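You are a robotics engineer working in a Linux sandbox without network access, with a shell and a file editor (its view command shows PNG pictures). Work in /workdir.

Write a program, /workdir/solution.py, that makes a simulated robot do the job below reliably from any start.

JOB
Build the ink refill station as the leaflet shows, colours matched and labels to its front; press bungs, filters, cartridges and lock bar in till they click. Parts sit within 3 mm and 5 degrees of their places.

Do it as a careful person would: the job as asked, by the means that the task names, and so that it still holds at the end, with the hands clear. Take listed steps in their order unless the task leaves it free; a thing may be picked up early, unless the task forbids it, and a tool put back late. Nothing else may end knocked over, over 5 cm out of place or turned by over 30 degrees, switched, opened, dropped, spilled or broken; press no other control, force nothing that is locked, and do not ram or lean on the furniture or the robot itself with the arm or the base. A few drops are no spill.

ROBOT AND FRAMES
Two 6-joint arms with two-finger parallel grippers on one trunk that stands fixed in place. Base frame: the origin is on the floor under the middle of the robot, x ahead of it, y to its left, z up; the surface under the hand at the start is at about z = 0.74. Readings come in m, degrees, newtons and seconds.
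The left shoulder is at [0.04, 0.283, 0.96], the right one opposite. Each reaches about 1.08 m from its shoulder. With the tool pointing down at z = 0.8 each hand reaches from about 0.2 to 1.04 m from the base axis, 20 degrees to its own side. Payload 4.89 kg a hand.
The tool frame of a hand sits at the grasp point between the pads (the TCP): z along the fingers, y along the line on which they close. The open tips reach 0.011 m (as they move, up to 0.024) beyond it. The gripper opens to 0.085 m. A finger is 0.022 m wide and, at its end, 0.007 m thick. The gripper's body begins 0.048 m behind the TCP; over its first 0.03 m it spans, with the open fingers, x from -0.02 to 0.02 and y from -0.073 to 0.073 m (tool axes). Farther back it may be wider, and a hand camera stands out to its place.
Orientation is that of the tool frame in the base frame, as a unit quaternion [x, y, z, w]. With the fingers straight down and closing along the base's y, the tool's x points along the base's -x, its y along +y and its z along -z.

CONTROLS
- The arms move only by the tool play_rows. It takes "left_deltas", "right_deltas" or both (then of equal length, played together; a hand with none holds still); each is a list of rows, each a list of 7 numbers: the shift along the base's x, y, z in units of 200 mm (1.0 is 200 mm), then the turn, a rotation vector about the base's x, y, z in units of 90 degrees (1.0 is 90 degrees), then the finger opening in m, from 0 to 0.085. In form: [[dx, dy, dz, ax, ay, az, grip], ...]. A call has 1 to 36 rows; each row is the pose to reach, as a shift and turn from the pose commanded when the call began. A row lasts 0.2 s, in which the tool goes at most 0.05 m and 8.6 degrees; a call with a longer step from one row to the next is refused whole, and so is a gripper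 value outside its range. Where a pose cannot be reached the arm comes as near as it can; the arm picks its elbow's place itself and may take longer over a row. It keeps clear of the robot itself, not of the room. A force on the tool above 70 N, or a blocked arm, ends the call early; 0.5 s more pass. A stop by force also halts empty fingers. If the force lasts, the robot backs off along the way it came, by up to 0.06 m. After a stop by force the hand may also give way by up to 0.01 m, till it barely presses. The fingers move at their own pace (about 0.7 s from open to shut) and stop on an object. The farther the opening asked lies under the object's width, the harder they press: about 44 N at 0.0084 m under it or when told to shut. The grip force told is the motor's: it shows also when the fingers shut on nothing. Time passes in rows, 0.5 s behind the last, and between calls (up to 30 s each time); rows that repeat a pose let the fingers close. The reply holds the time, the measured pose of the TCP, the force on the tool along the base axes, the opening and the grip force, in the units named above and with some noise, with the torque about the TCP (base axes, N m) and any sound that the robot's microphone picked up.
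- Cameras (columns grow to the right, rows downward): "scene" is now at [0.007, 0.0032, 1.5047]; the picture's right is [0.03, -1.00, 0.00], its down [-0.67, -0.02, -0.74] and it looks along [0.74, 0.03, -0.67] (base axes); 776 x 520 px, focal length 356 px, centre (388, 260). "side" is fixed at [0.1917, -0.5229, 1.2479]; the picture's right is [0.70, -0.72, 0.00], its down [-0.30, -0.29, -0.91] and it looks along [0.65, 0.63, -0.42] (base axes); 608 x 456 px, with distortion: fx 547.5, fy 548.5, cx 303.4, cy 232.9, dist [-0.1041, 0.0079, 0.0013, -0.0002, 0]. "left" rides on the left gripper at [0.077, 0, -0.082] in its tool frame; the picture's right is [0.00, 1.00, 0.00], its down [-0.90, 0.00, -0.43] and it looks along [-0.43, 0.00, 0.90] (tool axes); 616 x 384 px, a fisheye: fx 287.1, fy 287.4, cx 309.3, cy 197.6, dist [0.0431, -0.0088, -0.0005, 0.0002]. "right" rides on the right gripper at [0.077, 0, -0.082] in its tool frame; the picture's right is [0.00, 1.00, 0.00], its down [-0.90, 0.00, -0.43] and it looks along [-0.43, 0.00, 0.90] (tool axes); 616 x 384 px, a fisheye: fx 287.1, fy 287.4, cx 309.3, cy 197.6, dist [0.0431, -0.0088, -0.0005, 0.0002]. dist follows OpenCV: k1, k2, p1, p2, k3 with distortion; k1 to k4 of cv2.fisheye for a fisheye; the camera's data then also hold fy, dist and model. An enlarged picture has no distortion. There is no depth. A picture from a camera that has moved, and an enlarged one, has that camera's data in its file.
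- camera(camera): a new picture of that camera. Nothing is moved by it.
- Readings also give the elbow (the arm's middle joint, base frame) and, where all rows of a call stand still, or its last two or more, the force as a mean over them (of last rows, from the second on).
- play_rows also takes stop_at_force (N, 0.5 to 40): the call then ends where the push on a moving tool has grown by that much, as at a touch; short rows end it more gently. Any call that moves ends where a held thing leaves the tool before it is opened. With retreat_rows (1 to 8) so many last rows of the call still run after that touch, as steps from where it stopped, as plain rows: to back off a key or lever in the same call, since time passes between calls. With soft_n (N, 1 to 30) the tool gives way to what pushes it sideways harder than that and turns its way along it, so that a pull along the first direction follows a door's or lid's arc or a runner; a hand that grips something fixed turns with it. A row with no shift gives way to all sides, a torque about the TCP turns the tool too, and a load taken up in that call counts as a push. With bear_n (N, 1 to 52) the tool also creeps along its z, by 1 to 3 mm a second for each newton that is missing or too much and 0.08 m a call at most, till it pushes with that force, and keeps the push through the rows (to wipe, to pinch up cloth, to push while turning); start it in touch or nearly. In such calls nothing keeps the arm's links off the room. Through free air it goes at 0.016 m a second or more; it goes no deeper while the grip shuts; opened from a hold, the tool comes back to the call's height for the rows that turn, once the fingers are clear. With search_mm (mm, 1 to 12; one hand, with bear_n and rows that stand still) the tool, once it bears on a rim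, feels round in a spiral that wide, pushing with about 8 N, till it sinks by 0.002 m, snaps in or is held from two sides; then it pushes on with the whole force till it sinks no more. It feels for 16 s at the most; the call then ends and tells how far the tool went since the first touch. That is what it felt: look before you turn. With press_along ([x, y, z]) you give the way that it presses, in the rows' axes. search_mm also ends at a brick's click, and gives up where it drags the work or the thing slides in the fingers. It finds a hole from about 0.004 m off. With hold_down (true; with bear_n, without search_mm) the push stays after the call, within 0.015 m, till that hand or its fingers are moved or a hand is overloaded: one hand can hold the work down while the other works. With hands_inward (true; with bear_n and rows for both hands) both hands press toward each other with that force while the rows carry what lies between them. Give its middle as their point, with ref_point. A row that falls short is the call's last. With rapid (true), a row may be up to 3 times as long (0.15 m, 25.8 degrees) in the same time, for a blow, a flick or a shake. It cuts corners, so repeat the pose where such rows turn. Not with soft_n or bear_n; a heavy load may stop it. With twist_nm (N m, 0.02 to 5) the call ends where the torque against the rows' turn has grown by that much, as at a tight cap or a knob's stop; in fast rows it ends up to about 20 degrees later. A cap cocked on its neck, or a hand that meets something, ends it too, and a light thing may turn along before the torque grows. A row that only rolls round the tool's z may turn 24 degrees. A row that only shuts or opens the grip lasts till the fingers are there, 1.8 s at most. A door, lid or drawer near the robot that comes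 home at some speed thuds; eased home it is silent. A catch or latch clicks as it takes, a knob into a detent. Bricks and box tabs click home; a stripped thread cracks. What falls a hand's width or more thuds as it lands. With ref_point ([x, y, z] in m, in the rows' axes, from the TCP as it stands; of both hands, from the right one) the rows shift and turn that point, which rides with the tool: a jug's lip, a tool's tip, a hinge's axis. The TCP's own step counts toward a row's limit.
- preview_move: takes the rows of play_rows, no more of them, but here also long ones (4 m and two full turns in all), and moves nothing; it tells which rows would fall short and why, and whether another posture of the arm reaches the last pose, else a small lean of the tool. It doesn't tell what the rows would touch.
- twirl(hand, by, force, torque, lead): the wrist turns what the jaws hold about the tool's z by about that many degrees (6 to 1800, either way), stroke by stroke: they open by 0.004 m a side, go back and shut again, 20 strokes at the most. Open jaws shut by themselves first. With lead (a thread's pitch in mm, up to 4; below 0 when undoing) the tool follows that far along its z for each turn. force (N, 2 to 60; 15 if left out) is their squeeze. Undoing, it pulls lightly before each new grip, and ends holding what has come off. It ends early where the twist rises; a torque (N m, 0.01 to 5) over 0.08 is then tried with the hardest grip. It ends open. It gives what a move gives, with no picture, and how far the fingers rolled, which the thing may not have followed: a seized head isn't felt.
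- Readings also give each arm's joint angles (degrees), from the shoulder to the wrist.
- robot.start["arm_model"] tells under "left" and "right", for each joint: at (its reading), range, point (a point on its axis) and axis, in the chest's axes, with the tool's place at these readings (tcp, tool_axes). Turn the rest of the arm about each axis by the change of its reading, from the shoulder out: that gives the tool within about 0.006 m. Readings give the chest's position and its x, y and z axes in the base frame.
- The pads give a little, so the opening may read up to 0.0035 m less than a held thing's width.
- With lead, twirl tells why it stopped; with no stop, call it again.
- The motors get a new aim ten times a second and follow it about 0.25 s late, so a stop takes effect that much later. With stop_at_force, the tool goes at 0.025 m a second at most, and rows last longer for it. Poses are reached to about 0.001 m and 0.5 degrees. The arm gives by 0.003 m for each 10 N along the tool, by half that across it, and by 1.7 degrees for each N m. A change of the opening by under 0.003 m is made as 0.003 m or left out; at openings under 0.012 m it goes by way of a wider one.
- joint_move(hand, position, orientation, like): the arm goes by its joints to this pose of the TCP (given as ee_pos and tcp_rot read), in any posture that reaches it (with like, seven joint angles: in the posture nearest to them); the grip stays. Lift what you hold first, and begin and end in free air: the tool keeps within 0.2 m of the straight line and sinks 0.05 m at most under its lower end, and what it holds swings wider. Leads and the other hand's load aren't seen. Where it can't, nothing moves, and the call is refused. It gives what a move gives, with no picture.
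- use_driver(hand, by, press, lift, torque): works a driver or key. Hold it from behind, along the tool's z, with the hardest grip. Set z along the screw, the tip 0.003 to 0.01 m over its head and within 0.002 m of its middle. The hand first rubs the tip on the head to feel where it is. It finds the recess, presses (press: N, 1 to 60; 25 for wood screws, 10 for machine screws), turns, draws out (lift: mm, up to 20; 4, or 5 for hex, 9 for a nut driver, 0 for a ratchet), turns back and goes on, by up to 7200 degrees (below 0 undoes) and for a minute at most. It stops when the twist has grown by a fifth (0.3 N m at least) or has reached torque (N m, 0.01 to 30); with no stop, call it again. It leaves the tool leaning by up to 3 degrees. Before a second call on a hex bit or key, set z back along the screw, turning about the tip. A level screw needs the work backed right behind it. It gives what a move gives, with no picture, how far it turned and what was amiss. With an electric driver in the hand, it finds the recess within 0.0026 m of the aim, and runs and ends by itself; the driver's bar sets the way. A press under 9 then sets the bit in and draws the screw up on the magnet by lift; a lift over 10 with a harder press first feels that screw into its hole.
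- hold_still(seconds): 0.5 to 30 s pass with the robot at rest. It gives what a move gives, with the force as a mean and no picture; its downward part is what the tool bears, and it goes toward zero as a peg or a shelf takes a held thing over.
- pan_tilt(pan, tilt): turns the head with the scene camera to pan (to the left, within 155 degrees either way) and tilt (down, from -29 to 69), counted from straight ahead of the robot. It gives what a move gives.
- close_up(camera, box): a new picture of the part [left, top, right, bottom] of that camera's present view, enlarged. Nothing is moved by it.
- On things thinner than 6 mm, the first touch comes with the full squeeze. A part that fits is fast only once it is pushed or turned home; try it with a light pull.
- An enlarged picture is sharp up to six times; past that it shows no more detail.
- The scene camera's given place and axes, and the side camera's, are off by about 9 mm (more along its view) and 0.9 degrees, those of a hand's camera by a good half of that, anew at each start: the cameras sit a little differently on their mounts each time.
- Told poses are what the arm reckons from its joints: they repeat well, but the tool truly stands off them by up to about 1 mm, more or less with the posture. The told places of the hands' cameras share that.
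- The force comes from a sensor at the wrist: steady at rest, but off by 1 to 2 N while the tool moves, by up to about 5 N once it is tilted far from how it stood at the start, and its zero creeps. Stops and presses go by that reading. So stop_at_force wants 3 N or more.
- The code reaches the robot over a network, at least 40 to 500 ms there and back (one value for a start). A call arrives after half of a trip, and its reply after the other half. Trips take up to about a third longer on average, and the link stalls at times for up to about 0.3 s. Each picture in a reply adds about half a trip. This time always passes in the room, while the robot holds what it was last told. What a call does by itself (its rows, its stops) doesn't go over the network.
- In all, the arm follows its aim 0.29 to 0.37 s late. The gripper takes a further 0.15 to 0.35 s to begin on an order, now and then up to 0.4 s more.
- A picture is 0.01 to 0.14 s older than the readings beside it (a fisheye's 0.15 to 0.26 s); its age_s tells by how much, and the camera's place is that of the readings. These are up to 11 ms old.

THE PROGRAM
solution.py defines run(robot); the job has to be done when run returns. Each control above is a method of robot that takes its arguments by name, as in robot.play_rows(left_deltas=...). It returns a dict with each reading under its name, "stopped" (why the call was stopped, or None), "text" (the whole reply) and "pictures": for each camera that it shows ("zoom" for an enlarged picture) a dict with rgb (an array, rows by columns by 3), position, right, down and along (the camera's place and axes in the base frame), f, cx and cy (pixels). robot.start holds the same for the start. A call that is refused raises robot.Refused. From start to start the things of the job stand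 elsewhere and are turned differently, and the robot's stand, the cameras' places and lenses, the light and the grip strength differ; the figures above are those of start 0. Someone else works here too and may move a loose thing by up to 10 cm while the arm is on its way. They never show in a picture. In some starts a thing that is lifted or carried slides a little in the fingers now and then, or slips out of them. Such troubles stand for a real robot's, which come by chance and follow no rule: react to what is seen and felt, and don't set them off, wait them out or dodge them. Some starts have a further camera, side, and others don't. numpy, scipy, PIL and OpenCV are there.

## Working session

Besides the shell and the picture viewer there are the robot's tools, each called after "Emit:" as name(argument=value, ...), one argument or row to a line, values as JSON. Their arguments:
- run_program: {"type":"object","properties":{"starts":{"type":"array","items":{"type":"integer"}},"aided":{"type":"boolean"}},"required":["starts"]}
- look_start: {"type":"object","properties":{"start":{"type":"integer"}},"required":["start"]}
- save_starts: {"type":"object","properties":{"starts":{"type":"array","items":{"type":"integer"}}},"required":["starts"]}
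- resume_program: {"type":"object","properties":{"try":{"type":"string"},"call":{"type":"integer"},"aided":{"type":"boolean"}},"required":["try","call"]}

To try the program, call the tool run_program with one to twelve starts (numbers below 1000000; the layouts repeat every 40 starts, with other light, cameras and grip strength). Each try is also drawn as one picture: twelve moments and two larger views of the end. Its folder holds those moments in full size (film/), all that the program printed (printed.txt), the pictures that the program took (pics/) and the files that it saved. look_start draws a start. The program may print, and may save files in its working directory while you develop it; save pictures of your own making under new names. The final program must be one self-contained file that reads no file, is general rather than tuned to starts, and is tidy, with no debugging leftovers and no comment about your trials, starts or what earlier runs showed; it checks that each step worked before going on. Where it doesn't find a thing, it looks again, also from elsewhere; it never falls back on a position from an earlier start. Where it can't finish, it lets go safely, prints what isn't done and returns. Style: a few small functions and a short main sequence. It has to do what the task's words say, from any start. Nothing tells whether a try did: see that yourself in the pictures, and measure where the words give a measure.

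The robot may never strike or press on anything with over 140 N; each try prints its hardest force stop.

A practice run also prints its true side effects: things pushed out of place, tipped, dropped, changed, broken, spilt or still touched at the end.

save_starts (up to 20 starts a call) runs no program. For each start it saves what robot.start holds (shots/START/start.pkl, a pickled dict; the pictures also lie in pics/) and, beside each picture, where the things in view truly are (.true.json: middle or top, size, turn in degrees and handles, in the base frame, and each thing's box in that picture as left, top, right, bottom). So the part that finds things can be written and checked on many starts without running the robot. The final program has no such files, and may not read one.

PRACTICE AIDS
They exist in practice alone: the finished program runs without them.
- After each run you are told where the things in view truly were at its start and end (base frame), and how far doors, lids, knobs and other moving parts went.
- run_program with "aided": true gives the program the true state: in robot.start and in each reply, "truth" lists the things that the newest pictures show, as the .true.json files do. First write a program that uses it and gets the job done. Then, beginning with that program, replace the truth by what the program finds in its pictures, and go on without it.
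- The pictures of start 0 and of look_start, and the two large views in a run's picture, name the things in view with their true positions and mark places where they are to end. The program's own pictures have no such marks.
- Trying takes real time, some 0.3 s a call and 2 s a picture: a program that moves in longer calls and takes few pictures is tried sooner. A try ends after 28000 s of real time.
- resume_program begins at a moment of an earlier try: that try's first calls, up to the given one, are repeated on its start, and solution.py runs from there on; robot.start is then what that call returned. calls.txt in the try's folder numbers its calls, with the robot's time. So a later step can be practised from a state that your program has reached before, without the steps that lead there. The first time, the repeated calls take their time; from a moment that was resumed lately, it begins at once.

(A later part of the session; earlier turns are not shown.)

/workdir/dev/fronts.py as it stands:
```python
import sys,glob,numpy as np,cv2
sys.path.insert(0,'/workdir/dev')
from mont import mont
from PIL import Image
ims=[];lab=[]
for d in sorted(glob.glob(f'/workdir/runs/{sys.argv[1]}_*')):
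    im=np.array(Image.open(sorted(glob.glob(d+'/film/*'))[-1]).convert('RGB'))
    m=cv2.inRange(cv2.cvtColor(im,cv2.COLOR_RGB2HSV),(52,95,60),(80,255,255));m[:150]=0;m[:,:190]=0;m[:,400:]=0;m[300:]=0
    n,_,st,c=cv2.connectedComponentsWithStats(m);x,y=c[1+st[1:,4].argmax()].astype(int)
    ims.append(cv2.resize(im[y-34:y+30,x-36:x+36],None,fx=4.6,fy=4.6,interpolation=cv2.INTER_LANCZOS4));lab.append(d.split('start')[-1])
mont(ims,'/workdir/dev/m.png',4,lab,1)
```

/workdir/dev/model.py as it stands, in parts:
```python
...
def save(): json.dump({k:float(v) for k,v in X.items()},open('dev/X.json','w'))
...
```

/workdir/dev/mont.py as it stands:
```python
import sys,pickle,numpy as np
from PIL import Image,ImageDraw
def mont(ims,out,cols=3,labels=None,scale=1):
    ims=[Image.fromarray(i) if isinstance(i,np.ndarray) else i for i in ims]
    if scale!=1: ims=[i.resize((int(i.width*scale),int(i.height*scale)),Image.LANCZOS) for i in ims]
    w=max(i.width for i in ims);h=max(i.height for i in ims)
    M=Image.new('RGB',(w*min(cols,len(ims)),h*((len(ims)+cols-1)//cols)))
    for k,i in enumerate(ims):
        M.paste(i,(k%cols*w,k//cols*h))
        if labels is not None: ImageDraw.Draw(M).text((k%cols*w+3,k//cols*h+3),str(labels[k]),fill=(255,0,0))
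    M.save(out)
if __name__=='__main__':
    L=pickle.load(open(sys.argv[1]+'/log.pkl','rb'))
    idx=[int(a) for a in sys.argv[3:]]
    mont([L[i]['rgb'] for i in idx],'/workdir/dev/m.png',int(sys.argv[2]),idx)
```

View /workdir/dev/m.png

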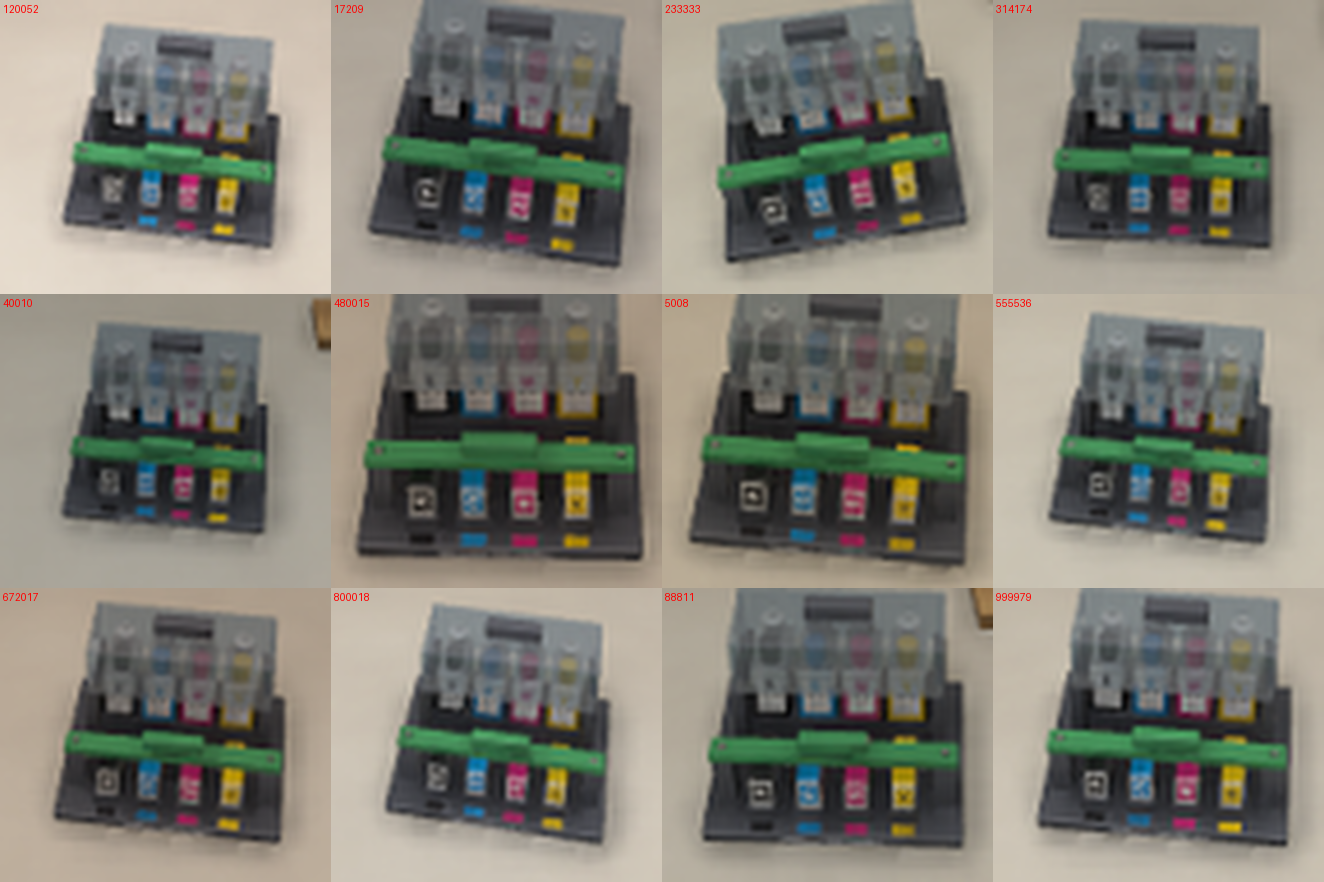

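Emit:
run_program(
  starts=[2020,31021,64022,97023,150024,271025,360026,444028,590029,707031,818033,929034],
)

```text
start 2020: the program ran to its end; ended at 795 s after 327 calls; force stops 0; side effects: none; picture: runs/018_start2020/film.png
truly, at the start (base frame, m): refill station base middle [0.952, 0.056, 0.779], turned -72.0 degrees; black ink tank middle [0.856, 0.328, 0.779], turned -84.0 degrees; cyan ink tank middle [0.747, 0.195, 0.779], turned -112.0 degrees; magenta ink tank middle [0.808, 0.409, 0.779], turned -75.0 degrees; yellow ink tank middle [0.765, 0.29, 0.779], turned -110.0 degrees; clear dust hood middle [0.955, 0.333, 0.772], turned -104.0 degrees; black rubber bung middle [0.886, -0.17, 0.758], turned -96.0 degrees; white air filter middle [0.926, -0.138, 0.76], turned -96.0 degrees; black refill cartridge middle [0.685, -0.172, 0.761], turned -68.0 degrees; cyan rubber bung middle [0.878, -0.242, 0.758], turned -96.0 degrees; white air filter middle [0.922, -0.174, 0.76], turned -96.0 degrees; cyan refill cartridge middle [0.77, -0.022, 0.761], turned -56.0 degrees; magenta rubber bung middle [0.89, -0.134, 0.758], turned -96.0 degrees; white air filter middle [0.918, -0.21, 0.76], turned -96.0 degrees; magenta refill cartridge middle [0.786, -0.117, 0.761], turned -117.0 degrees; yellow rubber bung middle [0.882, -0.206, 0.758], turned -96.0 degrees
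truly, at the end (base frame, m): refill station base middle [0.694, 0.054, 0.779], turned -90.0 degrees; black ink tank middle [0.734, 0.106, 0.793], turned -90.0 degrees; cyan ink tank middle [0.734, 0.071, 0.793], turned -90.0 degrees; magenta ink tank middle [0.734, 0.037, 0.793], turned -90.0 degrees; yellow ink tank middle [0.734, 0.003, 0.793], turned -90.0 degrees; clear dust hood middle [0.734, 0.054, 0.84], turned -90.0 degrees; black rubber bung middle [0.722, 0.106, 0.834], turned -89.0 degrees; white air filter middle [0.748, 0.003, 0.837], turned -104.0 degrees; black refill cartridge middle [0.65, 0.105, 0.775], turned -90.0 degrees; cyan rubber bung middle [0.722, 0.071, 0.834], turned -89.0 degrees; white air filter middle [0.748, 0.037, 0.837], turned -90.0 degrees; cyan refill cartridge middle [0.65, 0.071, 0.775], turned -90.0 degrees; magenta rubber bung middle [0.722, 0.038, 0.834], turned -104.0 degrees; white air filter middle [0.748, 0.071, 0.837], turned -89.0 degrees; magenta refill cartridge middle [0.65, 0.037, 0.775], turned -90.0 degrees; yellow rubber bung middle [0.722, 0.003, 0.834], turned -88.0 degrees
The station is built.

start 31021: the program ran to its end; ended at 727 s after 326 calls; force stops 0; side effects: none; picture: runs/018_start31021/film.png
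truly, at the start (base frame, m): refill station base middle [0.938, 0.071, 0.779], turned -81.0 degrees; black ink tank middle [0.749, 0.243, 0.779], turned -73.0 degrees; cyan ink tank middle [0.838, 0.215, 0.779], turned -72.0 degrees; magenta ink tank middle [0.785, 0.375, 0.779], turned -71.0 degrees; yellow ink tank middle [0.861, 0.296, 0.779], turned -104.0 degrees; clear dust hood middle [0.981, 0.299, 0.772], turned -103.0 degrees; black rubber bung middle [0.884, -0.171, 0.758], turned -81.0 degrees; white air filter middle [0.914, -0.13, 0.76], turned -81.0 degrees; black refill cartridge middle [0.705, -0.19, 0.761], turned -111.0 degrees; cyan rubber bung middle [0.896, -0.242, 0.758], turned -81.0 degrees; white air filter middle [0.92, -0.165, 0.76], turned -81.0 degrees; cyan refill cartridge middle [0.808, -0.14, 0.761], turned -61.0 degrees; magenta rubber bung middle [0.878, -0.135, 0.758], turned -81.0 degrees; white air filter middle [0.925, -0.201, 0.76], turned -81.0 degrees; magenta refill cartridge middle [0.771, -0.06, 0.761], turned -63.0 degrees; yellow rubber bung middle [0.89, -0.206, 0.758], turned -81.0 degrees
truly, at the end (base frame, m): refill station base middle [0.698, 0.056, 0.779], turned -90.0 degrees; black ink tank middle [0.738, 0.107, 0.793], turned -90.0 degrees; cyan ink tank middle [0.738, 0.073, 0.793], turned -90.0 degrees; magenta ink tank middle [0.738, 0.039, 0.793], turned -90.0 degrees; yellow ink tank middle [0.738, 0.005, 0.793], turned -90.0 degrees; clear dust hood middle [0.737, 0.056, 0.84], turned -90.0 degrees; black rubber bung middle [0.726, 0.107, 0.834], turned -76.0 degrees; white air filter middle [0.752, 0.005, 0.837], turned -90.0 degrees; black refill cartridge middle [0.654, 0.107, 0.775],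 turned -90.0 degrees; cyan rubber bung middle [0.726, 0.073, 0.834], turned -75.0 degrees; white air filter middle [0.752, 0.039, 0.837], turned -86.0 degrees; cyan refill cartridge middle [0.654, 0.073, 0.775], turned -90.0 degrees; magenta rubber bung middle [0.726, 0.039, 0.834], turned -76.0 degrees; white air filter middle [0.752, 0.106, 0.837], turned -75.0 degrees; magenta refill cartridge middle [0.654, 0.039, 0.775], turned -90.0 degrees; yellow rubber bung middle [0.726, 0.005, 0.834], turned -74.0 degrees
The station is built.

start 64022: the program ran to its end; ended at 788 s after 343 calls; force stops 0; side effects: none; picture: runs/018_start64022/film.png
truly, at the start (base frame, m): refill station base middle [0.909, 0.048, 0.779], turned -84.0 degrees; black ink tank middle [0.764, 0.277, 0.779], turned -103.0 degrees; cyan ink tank middle [0.741, 0.1, 0.779], turned -54.0 degrees; magenta ink tank middle [0.765, 0.4, 0.779], turned -116.0 degrees; yellow ink tank middle [0.87, 0.208, 0.779], turned -51.0 degrees; clear dust hood middle [0.959, 0.29, 0.772], turned -85.0 degrees; black rubber bung middle [0.899, -0.193, 0.758], turned -93.0 degrees; white air filter middle [0.937, -0.158, 0.76], turned -93.0 degrees; black refill cartridge middle [0.757, -0.119, 0.761], turned -51.0 degrees; cyan rubber bung middle [0.896, -0.265, 0.758], turned -93.0 degrees; white air filter middle [0.935, -0.194, 0.76], turned -93.0 degrees; cyan refill cartridge middle [0.738, -0.047, 0.761], turned -88.0 degrees; magenta rubber bung middle [0.901, -0.157, 0.758], turned -93.0 degrees; white air filter middle [0.934, -0.23, 0.76], turned -93.0 degrees; magenta refill cartridge middle [0.938, -0.088, 0.761], turned -109.0 degrees; yellow rubber bung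 middle [0.898, -0.229, 0.758], turned -93.0 degrees
truly, at the end (base frame, m): refill station base middle [0.698, 0.055, 0.779], turned -90.0 degrees; black ink tank middle [0.738, 0.106, 0.793], turned -90.0 degrees; cyan ink tank middle [0.739, 0.072, 0.793], turned -89.0 degrees; magenta ink tank middle [0.739, 0.039, 0.793], turned -89.0 degrees; yellow ink tank middle [0.739, 0.005, 0.793], turned -90.0 degrees; clear dust hood middle [0.739, 0.055, 0.84], turned -90.0 degrees; black rubber bung middle [0.726, 0.106, 0.834], turned -88.0 degrees; white air filter middle [0.753, 0.005, 0.837], turned -88.0 degrees; black refill cartridge middle [0.654, 0.106, 0.775], turned -89.0 degrees; cyan rubber bung middle [0.727, 0.072, 0.834], turned -88.0 degrees; white air filter middle [0.753, 0.039, 0.837], turned -89.0 degrees; cyan refill cartridge middle [0.654, 0.072, 0.775], turned -90.0 degrees; magenta rubber bung middle [0.727, 0.038, 0.834], turned -89.0 degrees; white air filter middle [0.752, 0.106, 0.837], turned -73.0 degrees; magenta refill cartridge middle [0.654, 0.038, 0.775], turned -89.0 degrees; yellow rubber bung middle [0.727, 0.005, 0.834], turned -88.0 degrees
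base: it is no longer where it was; trying again
The station is built.

start 97023: the program ran to its end; ended at 825 s after 337 calls; force stops 0; side effects: none; picture: runs/018_start97023/film.png
truly, at the start (base frame, m): refill station base middle [0.954, 0.047, 0.779], turned -92.0 degrees; black ink tank middle [0.741, 0.222, 0.779], turned -108.0 degrees; cyan ink tank middle [0.717, 0.108, 0.779], turned -119.0 degrees; magenta ink tank middle [0.961, 0.446, 0.779], turned -99.0 degrees; yellow ink tank middle [0.853, 0.309, 0.779], turned -97.0 degrees; clear dust hood middle [0.962, 0.266, 0.772], turned -111.0 degrees; black rubber bung middle [0.892, -0.13, 0.758], turned -91.0 degrees; white air filter middle [0.929, -0.095, 0.76], turned -91.0 degrees; black refill cartridge middle [0.687, -0.229, 0.761], turned -97.0 degrees; cyan rubber bung middle [0.891, -0.202, 0.758], turned -91.0 degrees; white air filter middle [0.928, -0.131, 0.76], turned -91.0 degrees; cyan refill cartridge middle [0.805, -0.15, 0.761], turned -93.0 degrees; magenta rubber bung middle [0.893, -0.094, 0.758], turned -91.0 degrees; white air filter middle [0.928, -0.167, 0.76], turned -91.0 degrees; magenta refill cartridge middle [0.808, -0.074, 0.761], turned -62.0 degrees; yellow rubber bung middle [0.892, -0.166, 0.758], turned -91.0 degrees
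truly, at the end (base frame, m): refill station base middle [0.695, 0.055, 0.779], turned -90.0 degrees; black ink tank middle [0.735, 0.106, 0.793], turned -90.0 degrees; cyan ink tank middle [0.734, 0.072, 0.793], turned -90.0 degrees; magenta ink tank middle [0.735, 0.038, 0.793], turned -90.0 degrees; yellow ink tank middle [0.735, 0.004, 0.793], turned -90.0 degrees; clear dust hood middle [0.734, 0.055, 0.84], turned -90.0 degrees; black rubber bung middle [0.723, 0.106, 0.834], turned -91.0 degrees; white air filter middle [0.749, 0.004, 0.837], turned -90.0 degrees; black refill cartridge middle [0.65, 0.105, 0.775], turned -90.0 degrees; cyan rubber bung middle [0.722, 0.072, 0.834], turned -91.0 degrees; white air filter middle [0.749, 0.038, 0.837], turned -90.0 degrees; cyan refill cartridge middle [0.651, 0.071, 0.775], turned -90.0 degrees; magenta rubber bung middle [0.723, 0.038, 0.834], turned -91.0 degrees; white air filter middle [0.749, 0.106, 0.837], turned -75.0 degrees; magenta refill cartridge middle [0.651, 0.037, 0.775], turned -90.0 degrees; yellow rubber bung middle [0.723, 0.004, 0.834], turned -90.0 degrees
The station is built.

start 150024: the program ran to its end; ended at 695 s after 311 calls; force stops 0; side effects: none; picture: runs/018_start150024/film.png
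truly, at the start (base frame, m): refill station base middle [0.876, 0.06, 0.779], turned -74.0 degrees; black ink tank middle [0.758, 0.271, 0.779], turned -103.0 degrees; cyan ink tank middle [0.879, 0.226, 0.779], turned -84.0 degrees; magenta ink tank middle [0.721, 0.388, 0.779], turned -59.0 degrees; yellow ink tank middle [0.873, 0.312, 0.779], turned -112.0 degrees; clear dust hood middle [0.996, 0.316, 0.772], turned -98.0 degrees; black rubber bung middle [0.909, -0.162, 0.758], turned -87.0 degrees; white air filter middle [0.943, -0.124, 0.76], turned -87.0 degrees; black refill cartridge middle [0.748, -0.137, 0.761], turned -95.0 degrees; cyan rubber bung middle [0.912, -0.234, 0.758], turned -87.0 degrees; white air filter middle [0.945, -0.16, 0.76], turned -87.0 degrees; cyan refill cartridge middle [0.831, -0.14, 0.761], turned -85.0 degrees; magenta rubber bung middle [0.907, -0.126, 0.758], turned -87.0 degrees; white air filter middle [0.946, -0.196, 0.76], turned -87.0 degrees; magenta refill cartridge middle [0.846, -0.079, 0.761], turned -90.0 degrees; yellow rubber bung middle [0.91, -0.198, 0.758], turned -87.0 degrees
truly, at the end (base frame, m): refill station base middle [0.696, 0.056, 0.779], turned -90.0 degrees; black ink tank middle [0.736, 0.107, 0.793], turned -90.0 degrees; cyan ink tank middle [0.736, 0.073, 0.793], turned -90.0 degrees; magenta ink tank middle [0.736, 0.04, 0.793], turned -90.0 degrees; yellow ink tank middle [0.737, 0.005, 0.793], turned -90.0 degrees; clear dust hood middle [0.735, 0.056, 0.84], turned -90.0 degrees; black rubber bung middle [0.724, 0.107, 0.834], turned -91.0 degrees; white air filter middle [0.751, 0.005, 0.837], turned -89.0 degrees; black refill cartridge middle [0.652, 0.107, 0.775],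 turned -90.0 degrees; cyan rubber bung middle [0.724, 0.073, 0.834], turned -90.0 degrees; white air filter middle [0.75, 0.04, 0.837], turned -90.0 degrees; cyan refill cartridge middle [0.652, 0.073, 0.775], turned -89.0 degrees; magenta rubber bung middle [0.724, 0.04, 0.834], turned -90.0 degrees; white air filter middle [0.75, 0.107, 0.837], turned -75.0 degrees; magenta refill cartridge middle [0.652, 0.039, 0.775], turned -89.0 degrees; yellow rubber bung middle [0.725, 0.005, 0.834], turned -89.0 degrees
The station is built.

start 271025: the program ran to its end; ended at 845 s after 363 calls; force stops 0; side effects: none; picture: runs/018_start271025/film.png
truly, at the start (base frame, m): refill station base middle [0.856, 0.046, 0.779], turned -99.0 degrees; black ink tank middle [0.747, 0.238, 0.779], turned -80.0 degrees; cyan ink tank middle [0.705, 0.118, 0.779], turned -102.0 degrees; magenta ink tank middle [0.787, 0.425, 0.779], turned -110.0 degrees; yellow ink tank middle [0.875, 0.242, 0.779], turned -69.0 degrees; clear dust hood middle [0.971, 0.304, 0.772], turned -101.0 degrees; black rubber bung middle [0.905, -0.171, 0.758], turned -90.0 degrees; white air filter middle [0.941, -0.135, 0.76], turned -90.0 degrees; black refill cartridge middle [0.779, -0.264, 0.761], turned -64.0 degrees; cyan rubber bung middle [0.906, -0.243, 0.758], turned -90.0 degrees; white air filter middle [0.941, -0.171, 0.76], turned -90.0 degrees; cyan refill cartridge middle [0.842, -0.143, 0.761], turned -60.0 degrees; magenta rubber bung middle [0.905, -0.135, 0.758], turned -90.0 degrees; white air filter middle [0.941, -0.207, 0.76], turned -90.0 degrees; magenta refill cartridge middle [0.685, 0.031, 0.761], turned -64.0 degrees; yellow rubber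 bung middle [0.905, -0.207, 0.758], turned -90.0 degrees
truly, at the end (base frame, m): refill station base middle [0.695, 0.057, 0.779], turned -90.0 degrees; black ink tank middle [0.736, 0.107, 0.793], turned -90.0 degrees; cyan ink tank middle [0.736, 0.074, 0.793], turned -90.0 degrees; magenta ink tank middle [0.735, 0.04, 0.793], turned -90.0 degrees; yellow ink tank middle [0.735, 0.006, 0.793], turned -90.0 degrees; clear dust hood middle [0.735, 0.057, 0.84], turned -91.0 degrees; black rubber bung middle [0.724, 0.107, 0.834], turned -89.0 degrees; white air filter middle [0.749, 0.006, 0.837], turned -88.0 degrees; black refill cartridge middle [0.652, 0.108, 0.775], turned -90.0 degrees; cyan rubber bung middle [0.724, 0.074, 0.835], turned -88.0 degrees; white air filter middle [0.749, 0.04, 0.837], turned -117.0 degrees; cyan refill cartridge middle [0.651, 0.074, 0.775], turned -90.0 degrees; magenta rubber bung middle [0.723, 0.04, 0.834], turned -89.0 degrees; white air filter middle [0.75, 0.107, 0.837], turned -73.0 degrees; magenta refill cartridge middle [0.651, 0.04, 0.775], turned -91.0 degrees; yellow rubber bung middle [0.723, 0.006, 0.834], turned -87.0 degrees
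The station is built.

start 360026: the program ran to its end; ended at 766 s after 325 calls; force stops 0; side effects: none; picture: runs/018_start360026/film.png
truly, at the start (base frame, m): refill station base middle [0.897, 0.051, 0.779], turned -78.0 degrees; black ink tank middle [0.767, 0.303, 0.779], turned -75.0 degrees; cyan ink tank middle [0.849, 0.209, 0.779], turned -100.0 degrees; magenta ink tank middle [0.943, 0.451, 0.779], turned -116.0 degrees; yellow ink tank middle [0.86, 0.287, 0.779], turned -59.0 degrees; clear dust hood middle [0.956, 0.312, 0.772], turned -79.0 degrees; black rubber bung middle [0.902, -0.18, 0.758], turned -85.0 degrees; white air filter middle [0.935, -0.141, 0.76], turned -85.0 degrees; black refill cartridge middle [0.738, -0.15, 0.761], turned -70.0 degrees; cyan rubber bung middle [0.909, -0.252, 0.758], turned -85.0 degrees; white air filter middle [0.938, -0.177, 0.76], turned -85.0 degrees; cyan refill cartridge middle [0.724, -0.095, 0.761], turned -111.0 degrees; magenta rubber bung middle [0.899, -0.144, 0.758], turned -85.0 degrees; white air filter middle [0.942, -0.212, 0.76], turned -85.0 degrees; magenta refill cartridge middle [0.693, -0.009, 0.761], turned -60.0 degrees; yellow rubber bung middle [0.906, -0.216, 0.758], turned -85.0 degrees
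truly, at the end (base frame, m): refill station base middle [0.699, 0.054, 0.779], turned -90.0 degrees; black ink tank middle [0.739, 0.105, 0.793], turned -90.0 degrees; cyan ink tank middle [0.739, 0.071, 0.793], turned -90.0 degrees; magenta ink tank middle [0.739, 0.037, 0.793], turned -90.0 degrees; yellow ink tank middle [0.739, 0.003, 0.793], turned -90.0 degrees; clear dust hood middle [0.74, 0.054, 0.84], turned -90.0 degrees; black rubber bung middle [0.727, 0.105, 0.834], turned -90.0 degrees; white air filter middle [0.753, 0.004, 0.837], turned -92.0 degrees; black refill cartridge middle [0.655, 0.105, 0.775], turned -90.0 degrees; cyan rubber bung middle [0.727, 0.071, 0.834], turned -92.0 degrees; white air filter middle [0.753, 0.071, 0.837], turned -92.0 degrees; cyan refill cartridge middle [0.655, 0.071, 0.775], turned -90.0 degrees; magenta rubber bung middle [0.727, 0.038, 0.834], turned -91.0 degrees; white air filter middle [0.753, 0.105, 0.837], turned -77.0 degrees; magenta refill cartridge middle [0.655, 0.037, 0.775], turned -90.0 degrees; yellow rubber bung middle [0.727, 0.003, 0.834], turned -91.0 degrees
The station is built.

start 444028: the program ran to its end; ended at 758 s after 321 calls; force stops 0; side effects: none; picture: runs/018_start444028/film.png
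truly, at the start (base frame, m): refill station base middle [0.874, 0.058, 0.779], turned -95.0 degrees; black ink tank middle [0.824, 0.328, 0.779], turned -91.0 degrees; cyan ink tank middle [0.873, 0.208, 0.779], turned -77.0 degrees; magenta ink tank middle [0.851, 0.381, 0.779], turned -88.0 degrees; yellow ink tank middle [0.811, 0.269, 0.779], turned -86.0 degrees; clear dust hood middle [0.976, 0.336, 0.772], turned -96.0 degrees; black rubber bung middle [0.89, -0.173, 0.758], turned -96.0 degrees; white air filter middle [0.929, -0.141, 0.76], turned -96.0 degrees; black refill cartridge middle [0.724, -0.254, 0.761], turned -86.0 degrees; cyan rubber bung middle [0.883, -0.244, 0.758], turned -96.0 degrees; white air filter middle [0.926, -0.176, 0.76], turned -96.0 degrees; cyan refill cartridge middle [0.823, -0.144, 0.761], turned -113.0 degrees; magenta rubber bung middle [0.894, -0.137, 0.758], turned -96.0 degrees; white air filter middle [0.922, -0.212, 0.76], turned -96.0 degrees; magenta refill cartridge middle [0.731, 0.009, 0.761], turned -65.0 degrees; yellow rubber bung middle [0.886, -0.209, 0.758], turned -96.0 degrees
truly, at the end (base frame, m): refill station base middle [0.696, 0.054, 0.779], turned -90.0 degrees; black ink tank middle [0.736, 0.106, 0.793], turned -90.0 degrees; cyan ink tank middle [0.736, 0.072, 0.793], turned -90.0 degrees; magenta ink tank middle [0.736, 0.038, 0.793], turned -90.0 degrees; yellow ink tank middle [0.736, 0.004, 0.793], turned -90.0 degrees; clear dust hood middle [0.736, 0.054, 0.84], turned -90.0 degrees; black rubber bung middle [0.724, 0.106, 0.834], turned -90.0 degrees; white air filter middle [0.75, 0.004, 0.837], turned -103.0 degrees; black refill cartridge middle [0.651, 0.105, 0.775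], turned -89.0 degrees; cyan rubber bung middle [0.724, 0.072, 0.834], turned -90.0 degrees; white air filter middle [0.75, 0.038, 0.837], turned -89.0 degrees; cyan refill cartridge middle [0.651, 0.071, 0.775], turned -89.0 degrees; magenta rubber bung middle [0.724, 0.038, 0.834], turned -105.0 degrees; white air filter middle [0.75, 0.106, 0.837], turned -75.0 degrees; magenta refill cartridge middle [0.652, 0.037, 0.775], turned -90.0 degrees; yellow rubber bung middle [0.724, 0.004, 0.834], turned -90.0 degrees
The station is built.

start 590029: the program ran to its end; ended at 1016 s after 377 calls; force stops 0; side effects: none; picture: runs/018_start590029/film.png
truly, at the start (base frame, m): refill station base middle [0.916, 0.06, 0.779], turned -79.0 degrees; black ink tank middle [0.763, 0.331, 0.779], turned -84.0 degrees; cyan ink tank middle [0.755, 0.195, 0.779], turned -72.0 degrees; magenta ink tank middle [0.73, 0.267, 0.779], turned -86.0 degrees; yellow ink tank middle [0.859, 0.307, 0.779], turned -80.0 degrees; clear dust hood middle [0.978, 0.34, 0.772], turned -93.0 degrees; black rubber bung middle [0.903, -0.175, 0.758], turned -85.0 degrees; white air filter middle [0.936, -0.137, 0.76], turned -85.0 degrees; black refill cartridge middle [0.717, -0.238, 0.761], turned -54.0 degrees; cyan rubber bung middle [0.909, -0.247, 0.758], turned -85.0 degrees; white air filter middle [0.939, -0.173, 0.76], turned -85.0 degrees; cyan refill cartridge middle [0.716, -0.056, 0.761], turned -80.0 degrees; magenta rubber bung middle [0.9, -0.14, 0.758], turned -85.0 degrees; white air filter middle [0.942, -0.208, 0.76], turned -85.0 degrees; magenta refill cartridge middle [0.739, -0.006, 0.761], turned -66.0 degrees; yellow rubber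 bung middle [0.906, -0.211, 0.758], turned -85.0 degrees
truly, at the end (base frame, m): refill station base middle [0.698, 0.057, 0.779], turned -90.0 degrees; black ink tank middle [0.738, 0.109, 0.793], turned -90.0 degrees; cyan ink tank middle [0.738, 0.075, 0.793], turned -90.0 degrees; magenta ink tank middle [0.738, 0.041, 0.793], turned -90.0 degrees; yellow ink tank middle [0.737, 0.007, 0.793], turned -90.0 degrees; clear dust hood middle [0.737, 0.057, 0.84], turned -90.0 degrees; black rubber bung middle [0.726, 0.109, 0.834], turned -92.0 degrees; white air filter middle [0.751, 0.007, 0.837], turned -87.0 degrees; black refill cartridge middle [0.654, 0.109, 0.775], turned -90.0 degrees; cyan rubber bung middle [0.726, 0.075, 0.834], turned -116.0 degrees; white air filter middle [0.752, 0.075, 0.837], turned -91.0 degrees; cyan refill cartridge middle [0.654, 0.075, 0.775], turned -90.0 degrees; magenta rubber bung middle [0.726, 0.041, 0.834], turned -91.0 degrees; white air filter middle [0.752, 0.109, 0.837], turned -77.0 degrees; magenta refill cartridge middle [0.654, 0.041, 0.775], turned -90.0 degrees; yellow rubber bung middle [0.725, 0.007, 0.834], turned -91.0 degrees
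base: it is no longer where it was; trying again
cyan tank: it is no longer where it was; trying again
yellow tank: it slipped out of the fingers; trying again
hood: it slipped out of the fingers; trying again
The station is built.

start 707031: the program ran to its end; ended at 806 s after 333 calls; force stops 0; side effects: none; picture: runs/018_start707031/film.png
truly, at the start (base frame, m): refill station base middle [0.885, 0.052, 0.779], turned -104.0 degrees; black ink tank middle [0.752, 0.213, 0.779], turned -74.0 degrees; cyan ink tank middle [0.736, 0.129, 0.779], turned -115.0 degrees; magenta ink tank middle [0.726, 0.307, 0.779], turned -93.0 degrees; yellow ink tank middle [0.818, 0.318, 0.779], turned -80.0 degrees; clear dust hood middle [0.969, 0.302, 0.772], turned -87.0 degrees; black rubber bung middle [0.899, -0.149, 0.758], turned -91.0 degrees; white air filter middle [0.936, -0.114, 0.76], turned -91.0 degrees; black refill cartridge middle [0.775, -0.233, 0.761], turned -73.0 degrees; cyan rubber bung middle [0.898, -0.221, 0.758], turned -91.0 degrees; white air filter middle [0.935, -0.15, 0.76], turned -91.0 degrees; cyan refill cartridge middle [0.7, -0.084, 0.761], turned -121.0 degrees; magenta rubber bung middle [0.9, -0.113, 0.758], turned -91.0 degrees; white air filter middle [0.935, -0.186, 0.76], turned -91.0 degrees; magenta refill cartridge middle [0.822, -0.108, 0.761], turned -94.0 degrees; yellow rubber bung middle [0.899, -0.185, 0.758], turned -91.0 degrees
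truly, at the end (base frame, m): refill station base middle [0.698, 0.056, 0.779], turned -90.0 degrees; black ink tank middle [0.738, 0.107, 0.793], turned -90.0 degrees; cyan ink tank middle [0.738, 0.073, 0.793], turned -90.0 degrees; magenta ink tank middle [0.738, 0.039, 0.793], turned -90.0 degrees; yellow ink tank middle [0.738, 0.005, 0.793], turned -90.0 degrees; clear dust hood middle [0.738, 0.055, 0.84], turned -90.0 degrees; black rubber bung middle [0.726, 0.107, 0.834], turned -91.0 degrees; white air filter middle [0.752, 0.005, 0.837], turned -116.0 degrees; black refill cartridge middle [0.654, 0.107, 0.775], turned -90.0 degrees; cyan rubber bung middle [0.726, 0.073, 0.834], turned -89.0 degrees; white air filter middle [0.752, 0.107, 0.837], turned -76.0 degrees; cyan refill cartridge middle [0.654, 0.073, 0.775], turned -90.0 degrees; magenta rubber bung middle [0.726, 0.039, 0.834], turned -90.0 degrees; white air filter middle [0.752, 0.073, 0.837], turned -90.0 degrees; magenta refill cartridge middle [0.654, 0.039, 0.775], turned -90.0 degrees; yellow rubber bung middle [0.726, 0.005, 0.835], turned -90.0 degrees
The station is built.

start 818033: the program ran to its end; ended at 785 s after 313 calls; force stops 0; side effects: none; picture: runs/018_start818033/film.png
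truly, at the start (base frame, m): refill station base middle [0.853, 0.05, 0.779], turned -107.0 degrees; black ink tank middle [0.756, 0.328, 0.779], turned -68.0 degrees; cyan ink tank middle [0.765, 0.223, 0.779], turned -126.0 degrees; magenta ink tank middle [0.834, 0.419, 0.779], turned -86.0 degrees; yellow ink tank middle [0.854, 0.29, 0.779], turned -82.0 degrees; clear dust hood middle [1.024, 0.297, 0.772], turned -97.0 degrees; black rubber bung middle [0.903, -0.175, 0.758], turned -94.0 degrees; white air filter middle [0.941, -0.141, 0.76], turned -94.0 degrees; black refill cartridge middle [0.84, -0.257, 0.761], turned -77.0 degrees; cyan rubber bung middle [0.898, -0.247, 0.758], turned -94.0 degrees; white air filter middle [0.939, -0.177, 0.76], turned -94.0 degrees; cyan refill cartridge middle [0.75, -0.103, 0.761], turned -91.0 degrees; magenta rubber bung middle [0.905, -0.139, 0.758], turned -94.0 degrees; white air filter middle [0.937, -0.213, 0.76], turned -94.0 degrees; magenta refill cartridge middle [0.814, -0.093, 0.761], turned -94.0 degrees; yellow rubber bung middle [0.901, -0.211, 0.758], turned -94.0 degrees
truly, at the end (base frame, m): refill station base middle [0.698, 0.056, 0.779], turned -90.0 degrees; black ink tank middle [0.739, 0.107, 0.793], turned -90.0 degrees; cyan ink tank middle [0.739, 0.073, 0.793], turned -90.0 degrees; magenta ink tank middle [0.739, 0.039, 0.793], turned -90.0 degrees; yellow ink tank middle [0.738, 0.005, 0.793], turned -90.0 degrees; clear dust hood middle [0.738, 0.055, 0.84], turned -90.0 degrees; black rubber bung middle [0.727, 0.107, 0.834], turned -105.0 degrees; white air filter middle [0.752, 0.005, 0.837], turned -106.0 degrees; black refill cartridge middle [0.654, 0.107, 0.775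], turned -90.0 degrees; cyan rubber bung middle [0.727, 0.073, 0.834], turned -88.0 degrees; white air filter middle [0.753, 0.073, 0.837], turned -92.0 degrees; cyan refill cartridge middle [0.654, 0.073, 0.775], turned -90.0 degrees; magenta rubber bung middle [0.727, 0.039, 0.834], turned -104.0 degrees; white air filter middle [0.753, 0.107, 0.837], turned -78.0 degrees; magenta refill cartridge middle [0.654, 0.039, 0.775], turned -90.0 degrees; yellow rubber bung middle [0.726, 0.005, 0.834], turned -94.0 degrees
The station is built.

start 929034: the program ran to its end; ended at 737 s after 320 calls; force stops 0; side effects: none; picture: runs/018_start929034/film.png
truly, at the start (base frame, m): refill station base middle [0.876, 0.041, 0.779], turned -92.0 degrees; black ink tank middle [0.87, 0.334, 0.779], turned -114.0 degrees; cyan ink tank middle [0.748, 0.198, 0.779], turned -114.0 degrees; magenta ink tank middle [0.77, 0.295, 0.779], turned -110.0 degrees; yellow ink tank middle [0.866, 0.216, 0.779], turned -75.0 degrees; clear dust hood middle [0.973, 0.329, 0.772], turned -95.0 degrees; black rubber bung middle [0.903, -0.162, 0.758], turned -95.0 degrees; white air filter middle [0.942, -0.13, 0.76], turned -95.0 degrees; black refill cartridge middle [0.776, -0.278, 0.761], turned -59.0 degrees; cyan rubber bung middle [0.897, -0.234, 0.758], turned -95.0 degrees; white air filter middle [0.939, -0.166, 0.76], turned -95.0 degrees; cyan refill cartridge middle [0.735, -0.145, 0.761], turned -110.0 degrees; magenta rubber bung middle [0.906, -0.127, 0.758], turned -95.0 degrees; white air filter middle [0.936, -0.201, 0.76], turned -95.0 degrees; magenta refill cartridge middle [0.838, -0.083, 0.761], turned -87.0 degrees; yellow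 rubber bung middle [0.9, -0.198, 0.758], turned -95.0 degrees
truly, at the end (base frame, m): refill station base middle [0.699, 0.057, 0.779], turned -90.0 degrees; black ink tank middle [0.739, 0.108, 0.793], turned -90.0 degrees; cyan ink tank middle [0.739, 0.074, 0.793], turned -90.0 degrees; magenta ink tank middle [0.739, 0.04, 0.793], turned -90.0 degrees; yellow ink tank middle [0.739, 0.006, 0.793], turned -90.0 degrees; clear dust hood middle [0.739, 0.057, 0.84], turned -90.0 degrees; black rubber bung middle [0.727, 0.108, 0.834], turned -105.0 degrees; white air filter middle [0.753, 0.006, 0.837], turned -108.0 degrees; black refill cartridge middle [0.655, 0.108, 0.775], turned -90.0 degrees; cyan rubber bung middle [0.727, 0.074, 0.834], turned -90.0 degrees; white air filter middle [0.753, 0.04, 0.837], turned -104.0 degrees; cyan refill cartridge middle [0.655, 0.074, 0.775], turned -90.0 degrees; magenta rubber bung middle [0.727, 0.04, 0.834], turned -105.0 degrees; white air filter middle [0.753, 0.074, 0.837], turned -93.0 degrees; magenta refill cartridge middle [0.655, 0.04, 0.775], turned -90.0 degrees; yellow rubber bung middle [0.727, 0.006, 0.834], turned -89.0 degrees
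The station is built.
```

```bash
cd /workdir && md5sum solution.py && wc -l solution.py && python3 dev/fronts.py 018; ls runs | grep '^018'
```

```text
23d8a4f8d71241ef764cec23646aa3f4  solution.py
1104 solution.py
018_start150024
018_start2020
018_start271025
018_start31021
018_start360026
018_start444028
018_start590029
018_start64022
018_start707031
018_start818033
018_start929034
018_start97023
```

View /workdir/dev/m.png

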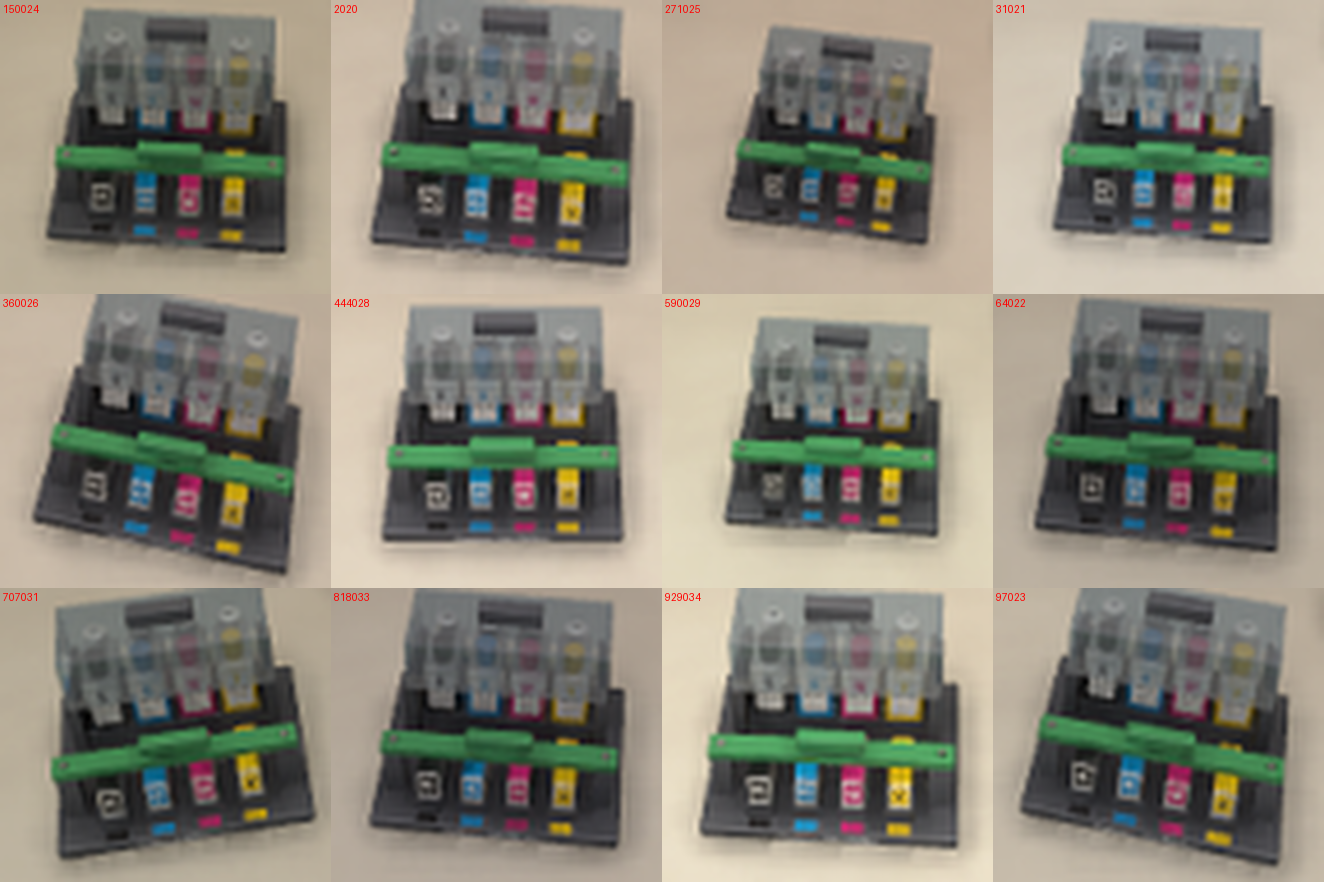

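```bash
cd /workdir && for d in runs/018_*; do echo "== $d"; cat $d/printed.txt; done; ls runs/018_start590029; grep -n -i -E "open\(|imwrite|np\.save|pickle|truth|debug|TODO" solution.py
```

```text
== runs/018_start150024
The station is built.
== runs/018_start2020
The station is built.
== runs/018_start271025
The station is built.
== runs/018_start31021
The station is built.
== runs/018_start360026
The station is built.
== runs/018_start444028
The station is built.
== runs/018_start590029
base: it is no longer where it was; trying again
cyan tank: it is no longer where it was; trying again
yellow tank: it slipped out of the fingers; trying again
hood: it slipped out of the fingers; trying again
The station is built.
== runs/018_start64022
base: it is no longer where it was; trying again
The station is built.
== runs/018_start707031
The station is built.
== runs/018_start818033
The station is built.
== runs/018_start929034
The station is built.
== runs/018_start97023
The station is built.
calls.txt
film
film.png
pics
printed.txt
solution.py
```

```bash
cd /workdir && head -120 runs/018_start590029/calls.txt | cut -c1-150; ls runs/018_start590029/pics | grep png | head -70
```

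```text
1 3.5 s play_rows
2 5.8 s play_rows
3 6.2 s close_up
4 9.8 s play_rows
5 9.9 s close_up
6 20.4 s play_rows
7 20.6 s close_up
8 27.4 s play_rows
9 27.6 s close_up
10 33.0 s play_rows
11 33.2 s close_up
12 36.8 s play_rows
13 37.0 s close_up
14 41.4 s play_rows
15 41.6 s close_up
16 45.7 s play_rows
17 45.9 s close_up
18 50.1 s play_rows
19 50.3 s close_up
20 54.9 s play_rows
21 55.1 s close_up
22 62.2 s play_rows
23 62.4 s close_up
24 70.3 s play_rows
25 70.4 s close_up
26 76.2 s play_rows
27 80.1 s play_rows
28 80.4 s close_up
29 84.4 s play_rows
30 84.5 s close_up
31 89.9 s play_rows
32 90.1 s close_up
33 93.7 s play_rows
34 93.9 s close_up
35 98.0 s play_rows
36 98.2 s close_up
37 102.3 s play_rows
38 102.5 s close_up
39 107.2 s play_rows
40 107.4 s close_up
41 110.3 s play_rows
42 110.5 s close_up
43 114.1 s play_rows
44 114.3 s close_up
45 121.0 s play_rows
46 121.2 s close_up
47 124.9 s play_rows
48 125.0 s close_up
49 131.8 s play_rows
50 131.9 s close_up
51 136.3 s play_rows
52 136.4 s close_up
53 143.8 s play_rows
54 144.0 s close_up
55 151.9 s play_rows
56 152.1 s close_up
57 157.7 s play_rows
58 157.9 s close_up
59 160.8 s play_rows
60 162.5 s play_rows
61 164.1 s play_rows
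62 167.4 s play_rows
63 169.9 s play_rows
64 171.1 s play_rows
65 172.8 s play_rows
66 174.7 s play_rows
67 179.2 s play_rows
68 185.3 s play_rows
69 185.5 s close_up
70 188.6 s play_rows
71 190.2 s play_rows
72 191.9 s play_rows
73 195.6 s play_rows
74 198.1 s play_rows
75 199.3 s play_rows
76 200.8 s play_rows
77 202.7 s play_rows
78 206.8 s play_rows
79 207.0 s close_up
80 209.8 s play_rows
81 210.0 s close_up
82 218.6 s play_rows
83 218.8 s close_up
84 225.0 s play_rows
85 225.2 s close_up
86 227.0 s play_rows
87 229.2 s play_rows
88 231.1 s play_rows
89 236.2 s play_rows
90 238.3 s play_rows
91 240.7 s play_rows
92 243.2 s play_rows
93 243.4 s close_up
94 248.8 s play_rows
95 249.0 s close_up
96 252.7 s play_rows
97 255.1 s play_rows
98 256.7 s play_rows
99 260.1 s play_rows
100 260.2 s close_up
101 264.3 s play_rows
102 264.4 s close_up
103 269.3 s play_rows
104 270.6 s play_rows
105 272.2 s play_rows
106 274.2 s play_rows
107 274.4 s close_up
108 277.3 s play_rows
109 277.5 s close_up
110 281.2 s play_rows
111 281.4 s close_up
112 295.6 s play_rows
113 295.8 s close_up
114 300.1 s play_rows
115 300.2 s close_up
116 304.4 s play_rows
117 304.6 s close_up
118 338.2 s play_rows
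119 338.4 s close_up
120 342.0 s play_rows
000_left.png
000_right.png
000_scene.png
000_side.png
004_zoom.png
006_zoom.png
009_zoom.png
012_zoom.png
015_zoom.png
017_zoom.png
020_zoom.png
022_zoom.png
025_zoom.png
027_zoom.png
031_zoom.png
034_zoom.png
038_zoom.png
041_zoom.png
044_zoom.png
046_zoom.png
049_zoom.png
051_zoom.png
054_zoom.png
056_zoom.png
059_zoom.png
062_zoom.png
064_zoom.png
067_zoom.png
069_zoom.png
072_zoom.png
075_zoom.png
077_zoom.png
091_zoom.png
103_zoom.png
105_zoom.png
108_zoom.png
110_zoom.png
119_zoom.png
122_zoom.png
128_zoom.png
130_zoom.png
136_zoom.png
138_zoom.png
140_zoom.png
143_zoom.png
145_zoom.png
147_zoom.png
150_zoom.png
155_zoom.png
157_zoom.png
163_zoom.png
166_zoom.png
172_zoom.png
174_zoom.png
179_zoom.png
182_zoom.png
187_zoom.png
190_zoom.png
192_zoom.png
194_zoom.png
198_zoom.png
203_zoom.png
205_zoom.png
211_zoom.png
214_zoom.png
219_zoom.png
222_zoom.png
228_zoom.png
233_zoom.png
236_zoom.png
```

View /workdir/runs/018_start590029/film.png

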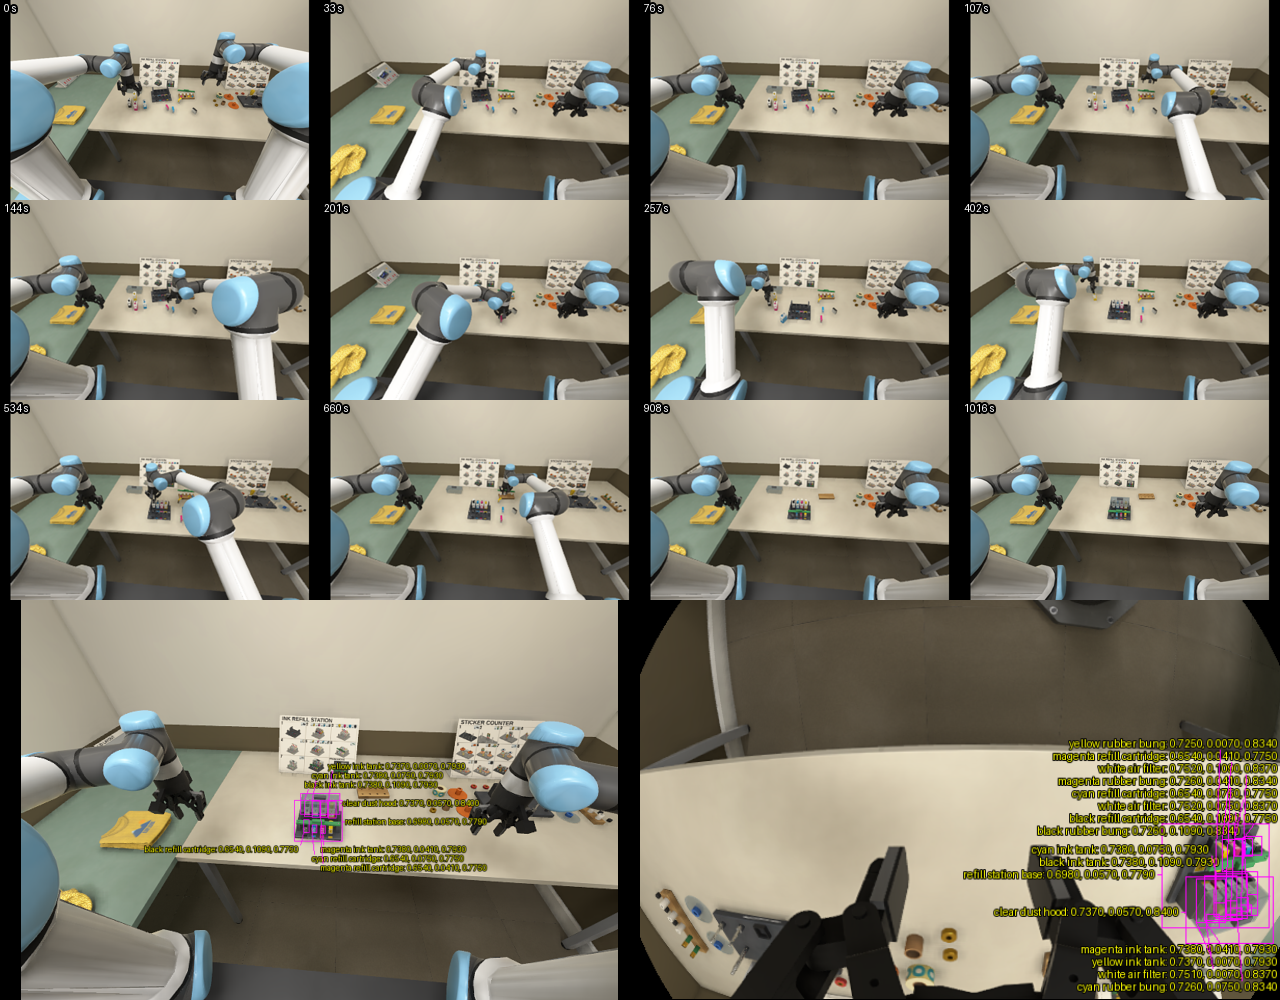

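```bash
cd /workdir && ls runs/018_start590029/film && python3 - <<'E'
from PIL import Image, ImageDraw
import glob
d='runs/018_start590029/pics/'
names=['077','091','103','105','108','110','119','122','128','130','136','138','140','143','145','147']
W,H=400,300
m=Image.new('RGB',(W*4,H*4))
for i,n in enumerate(names):
    im=Image.open(d+n+'_zoom.png').convert('RGB'); im.thumbnail((W,H))
    m.paste(im,((i%4)*W,(i//4)*H)); ImageDraw.Draw(m).text(((i%4)*W+3,(i//4)*H+3),n,fill=(255,0,0))
m.save('dev/m2.png')
E
```

```text
00_0s.png
01_33s.png
02_76s.png
03_107s.png
04_144s.png
05_201s.png
06_257s.png
07_402s.png
08_534s.png
09_660s.png
10_908s.png
11_1016s.png
```

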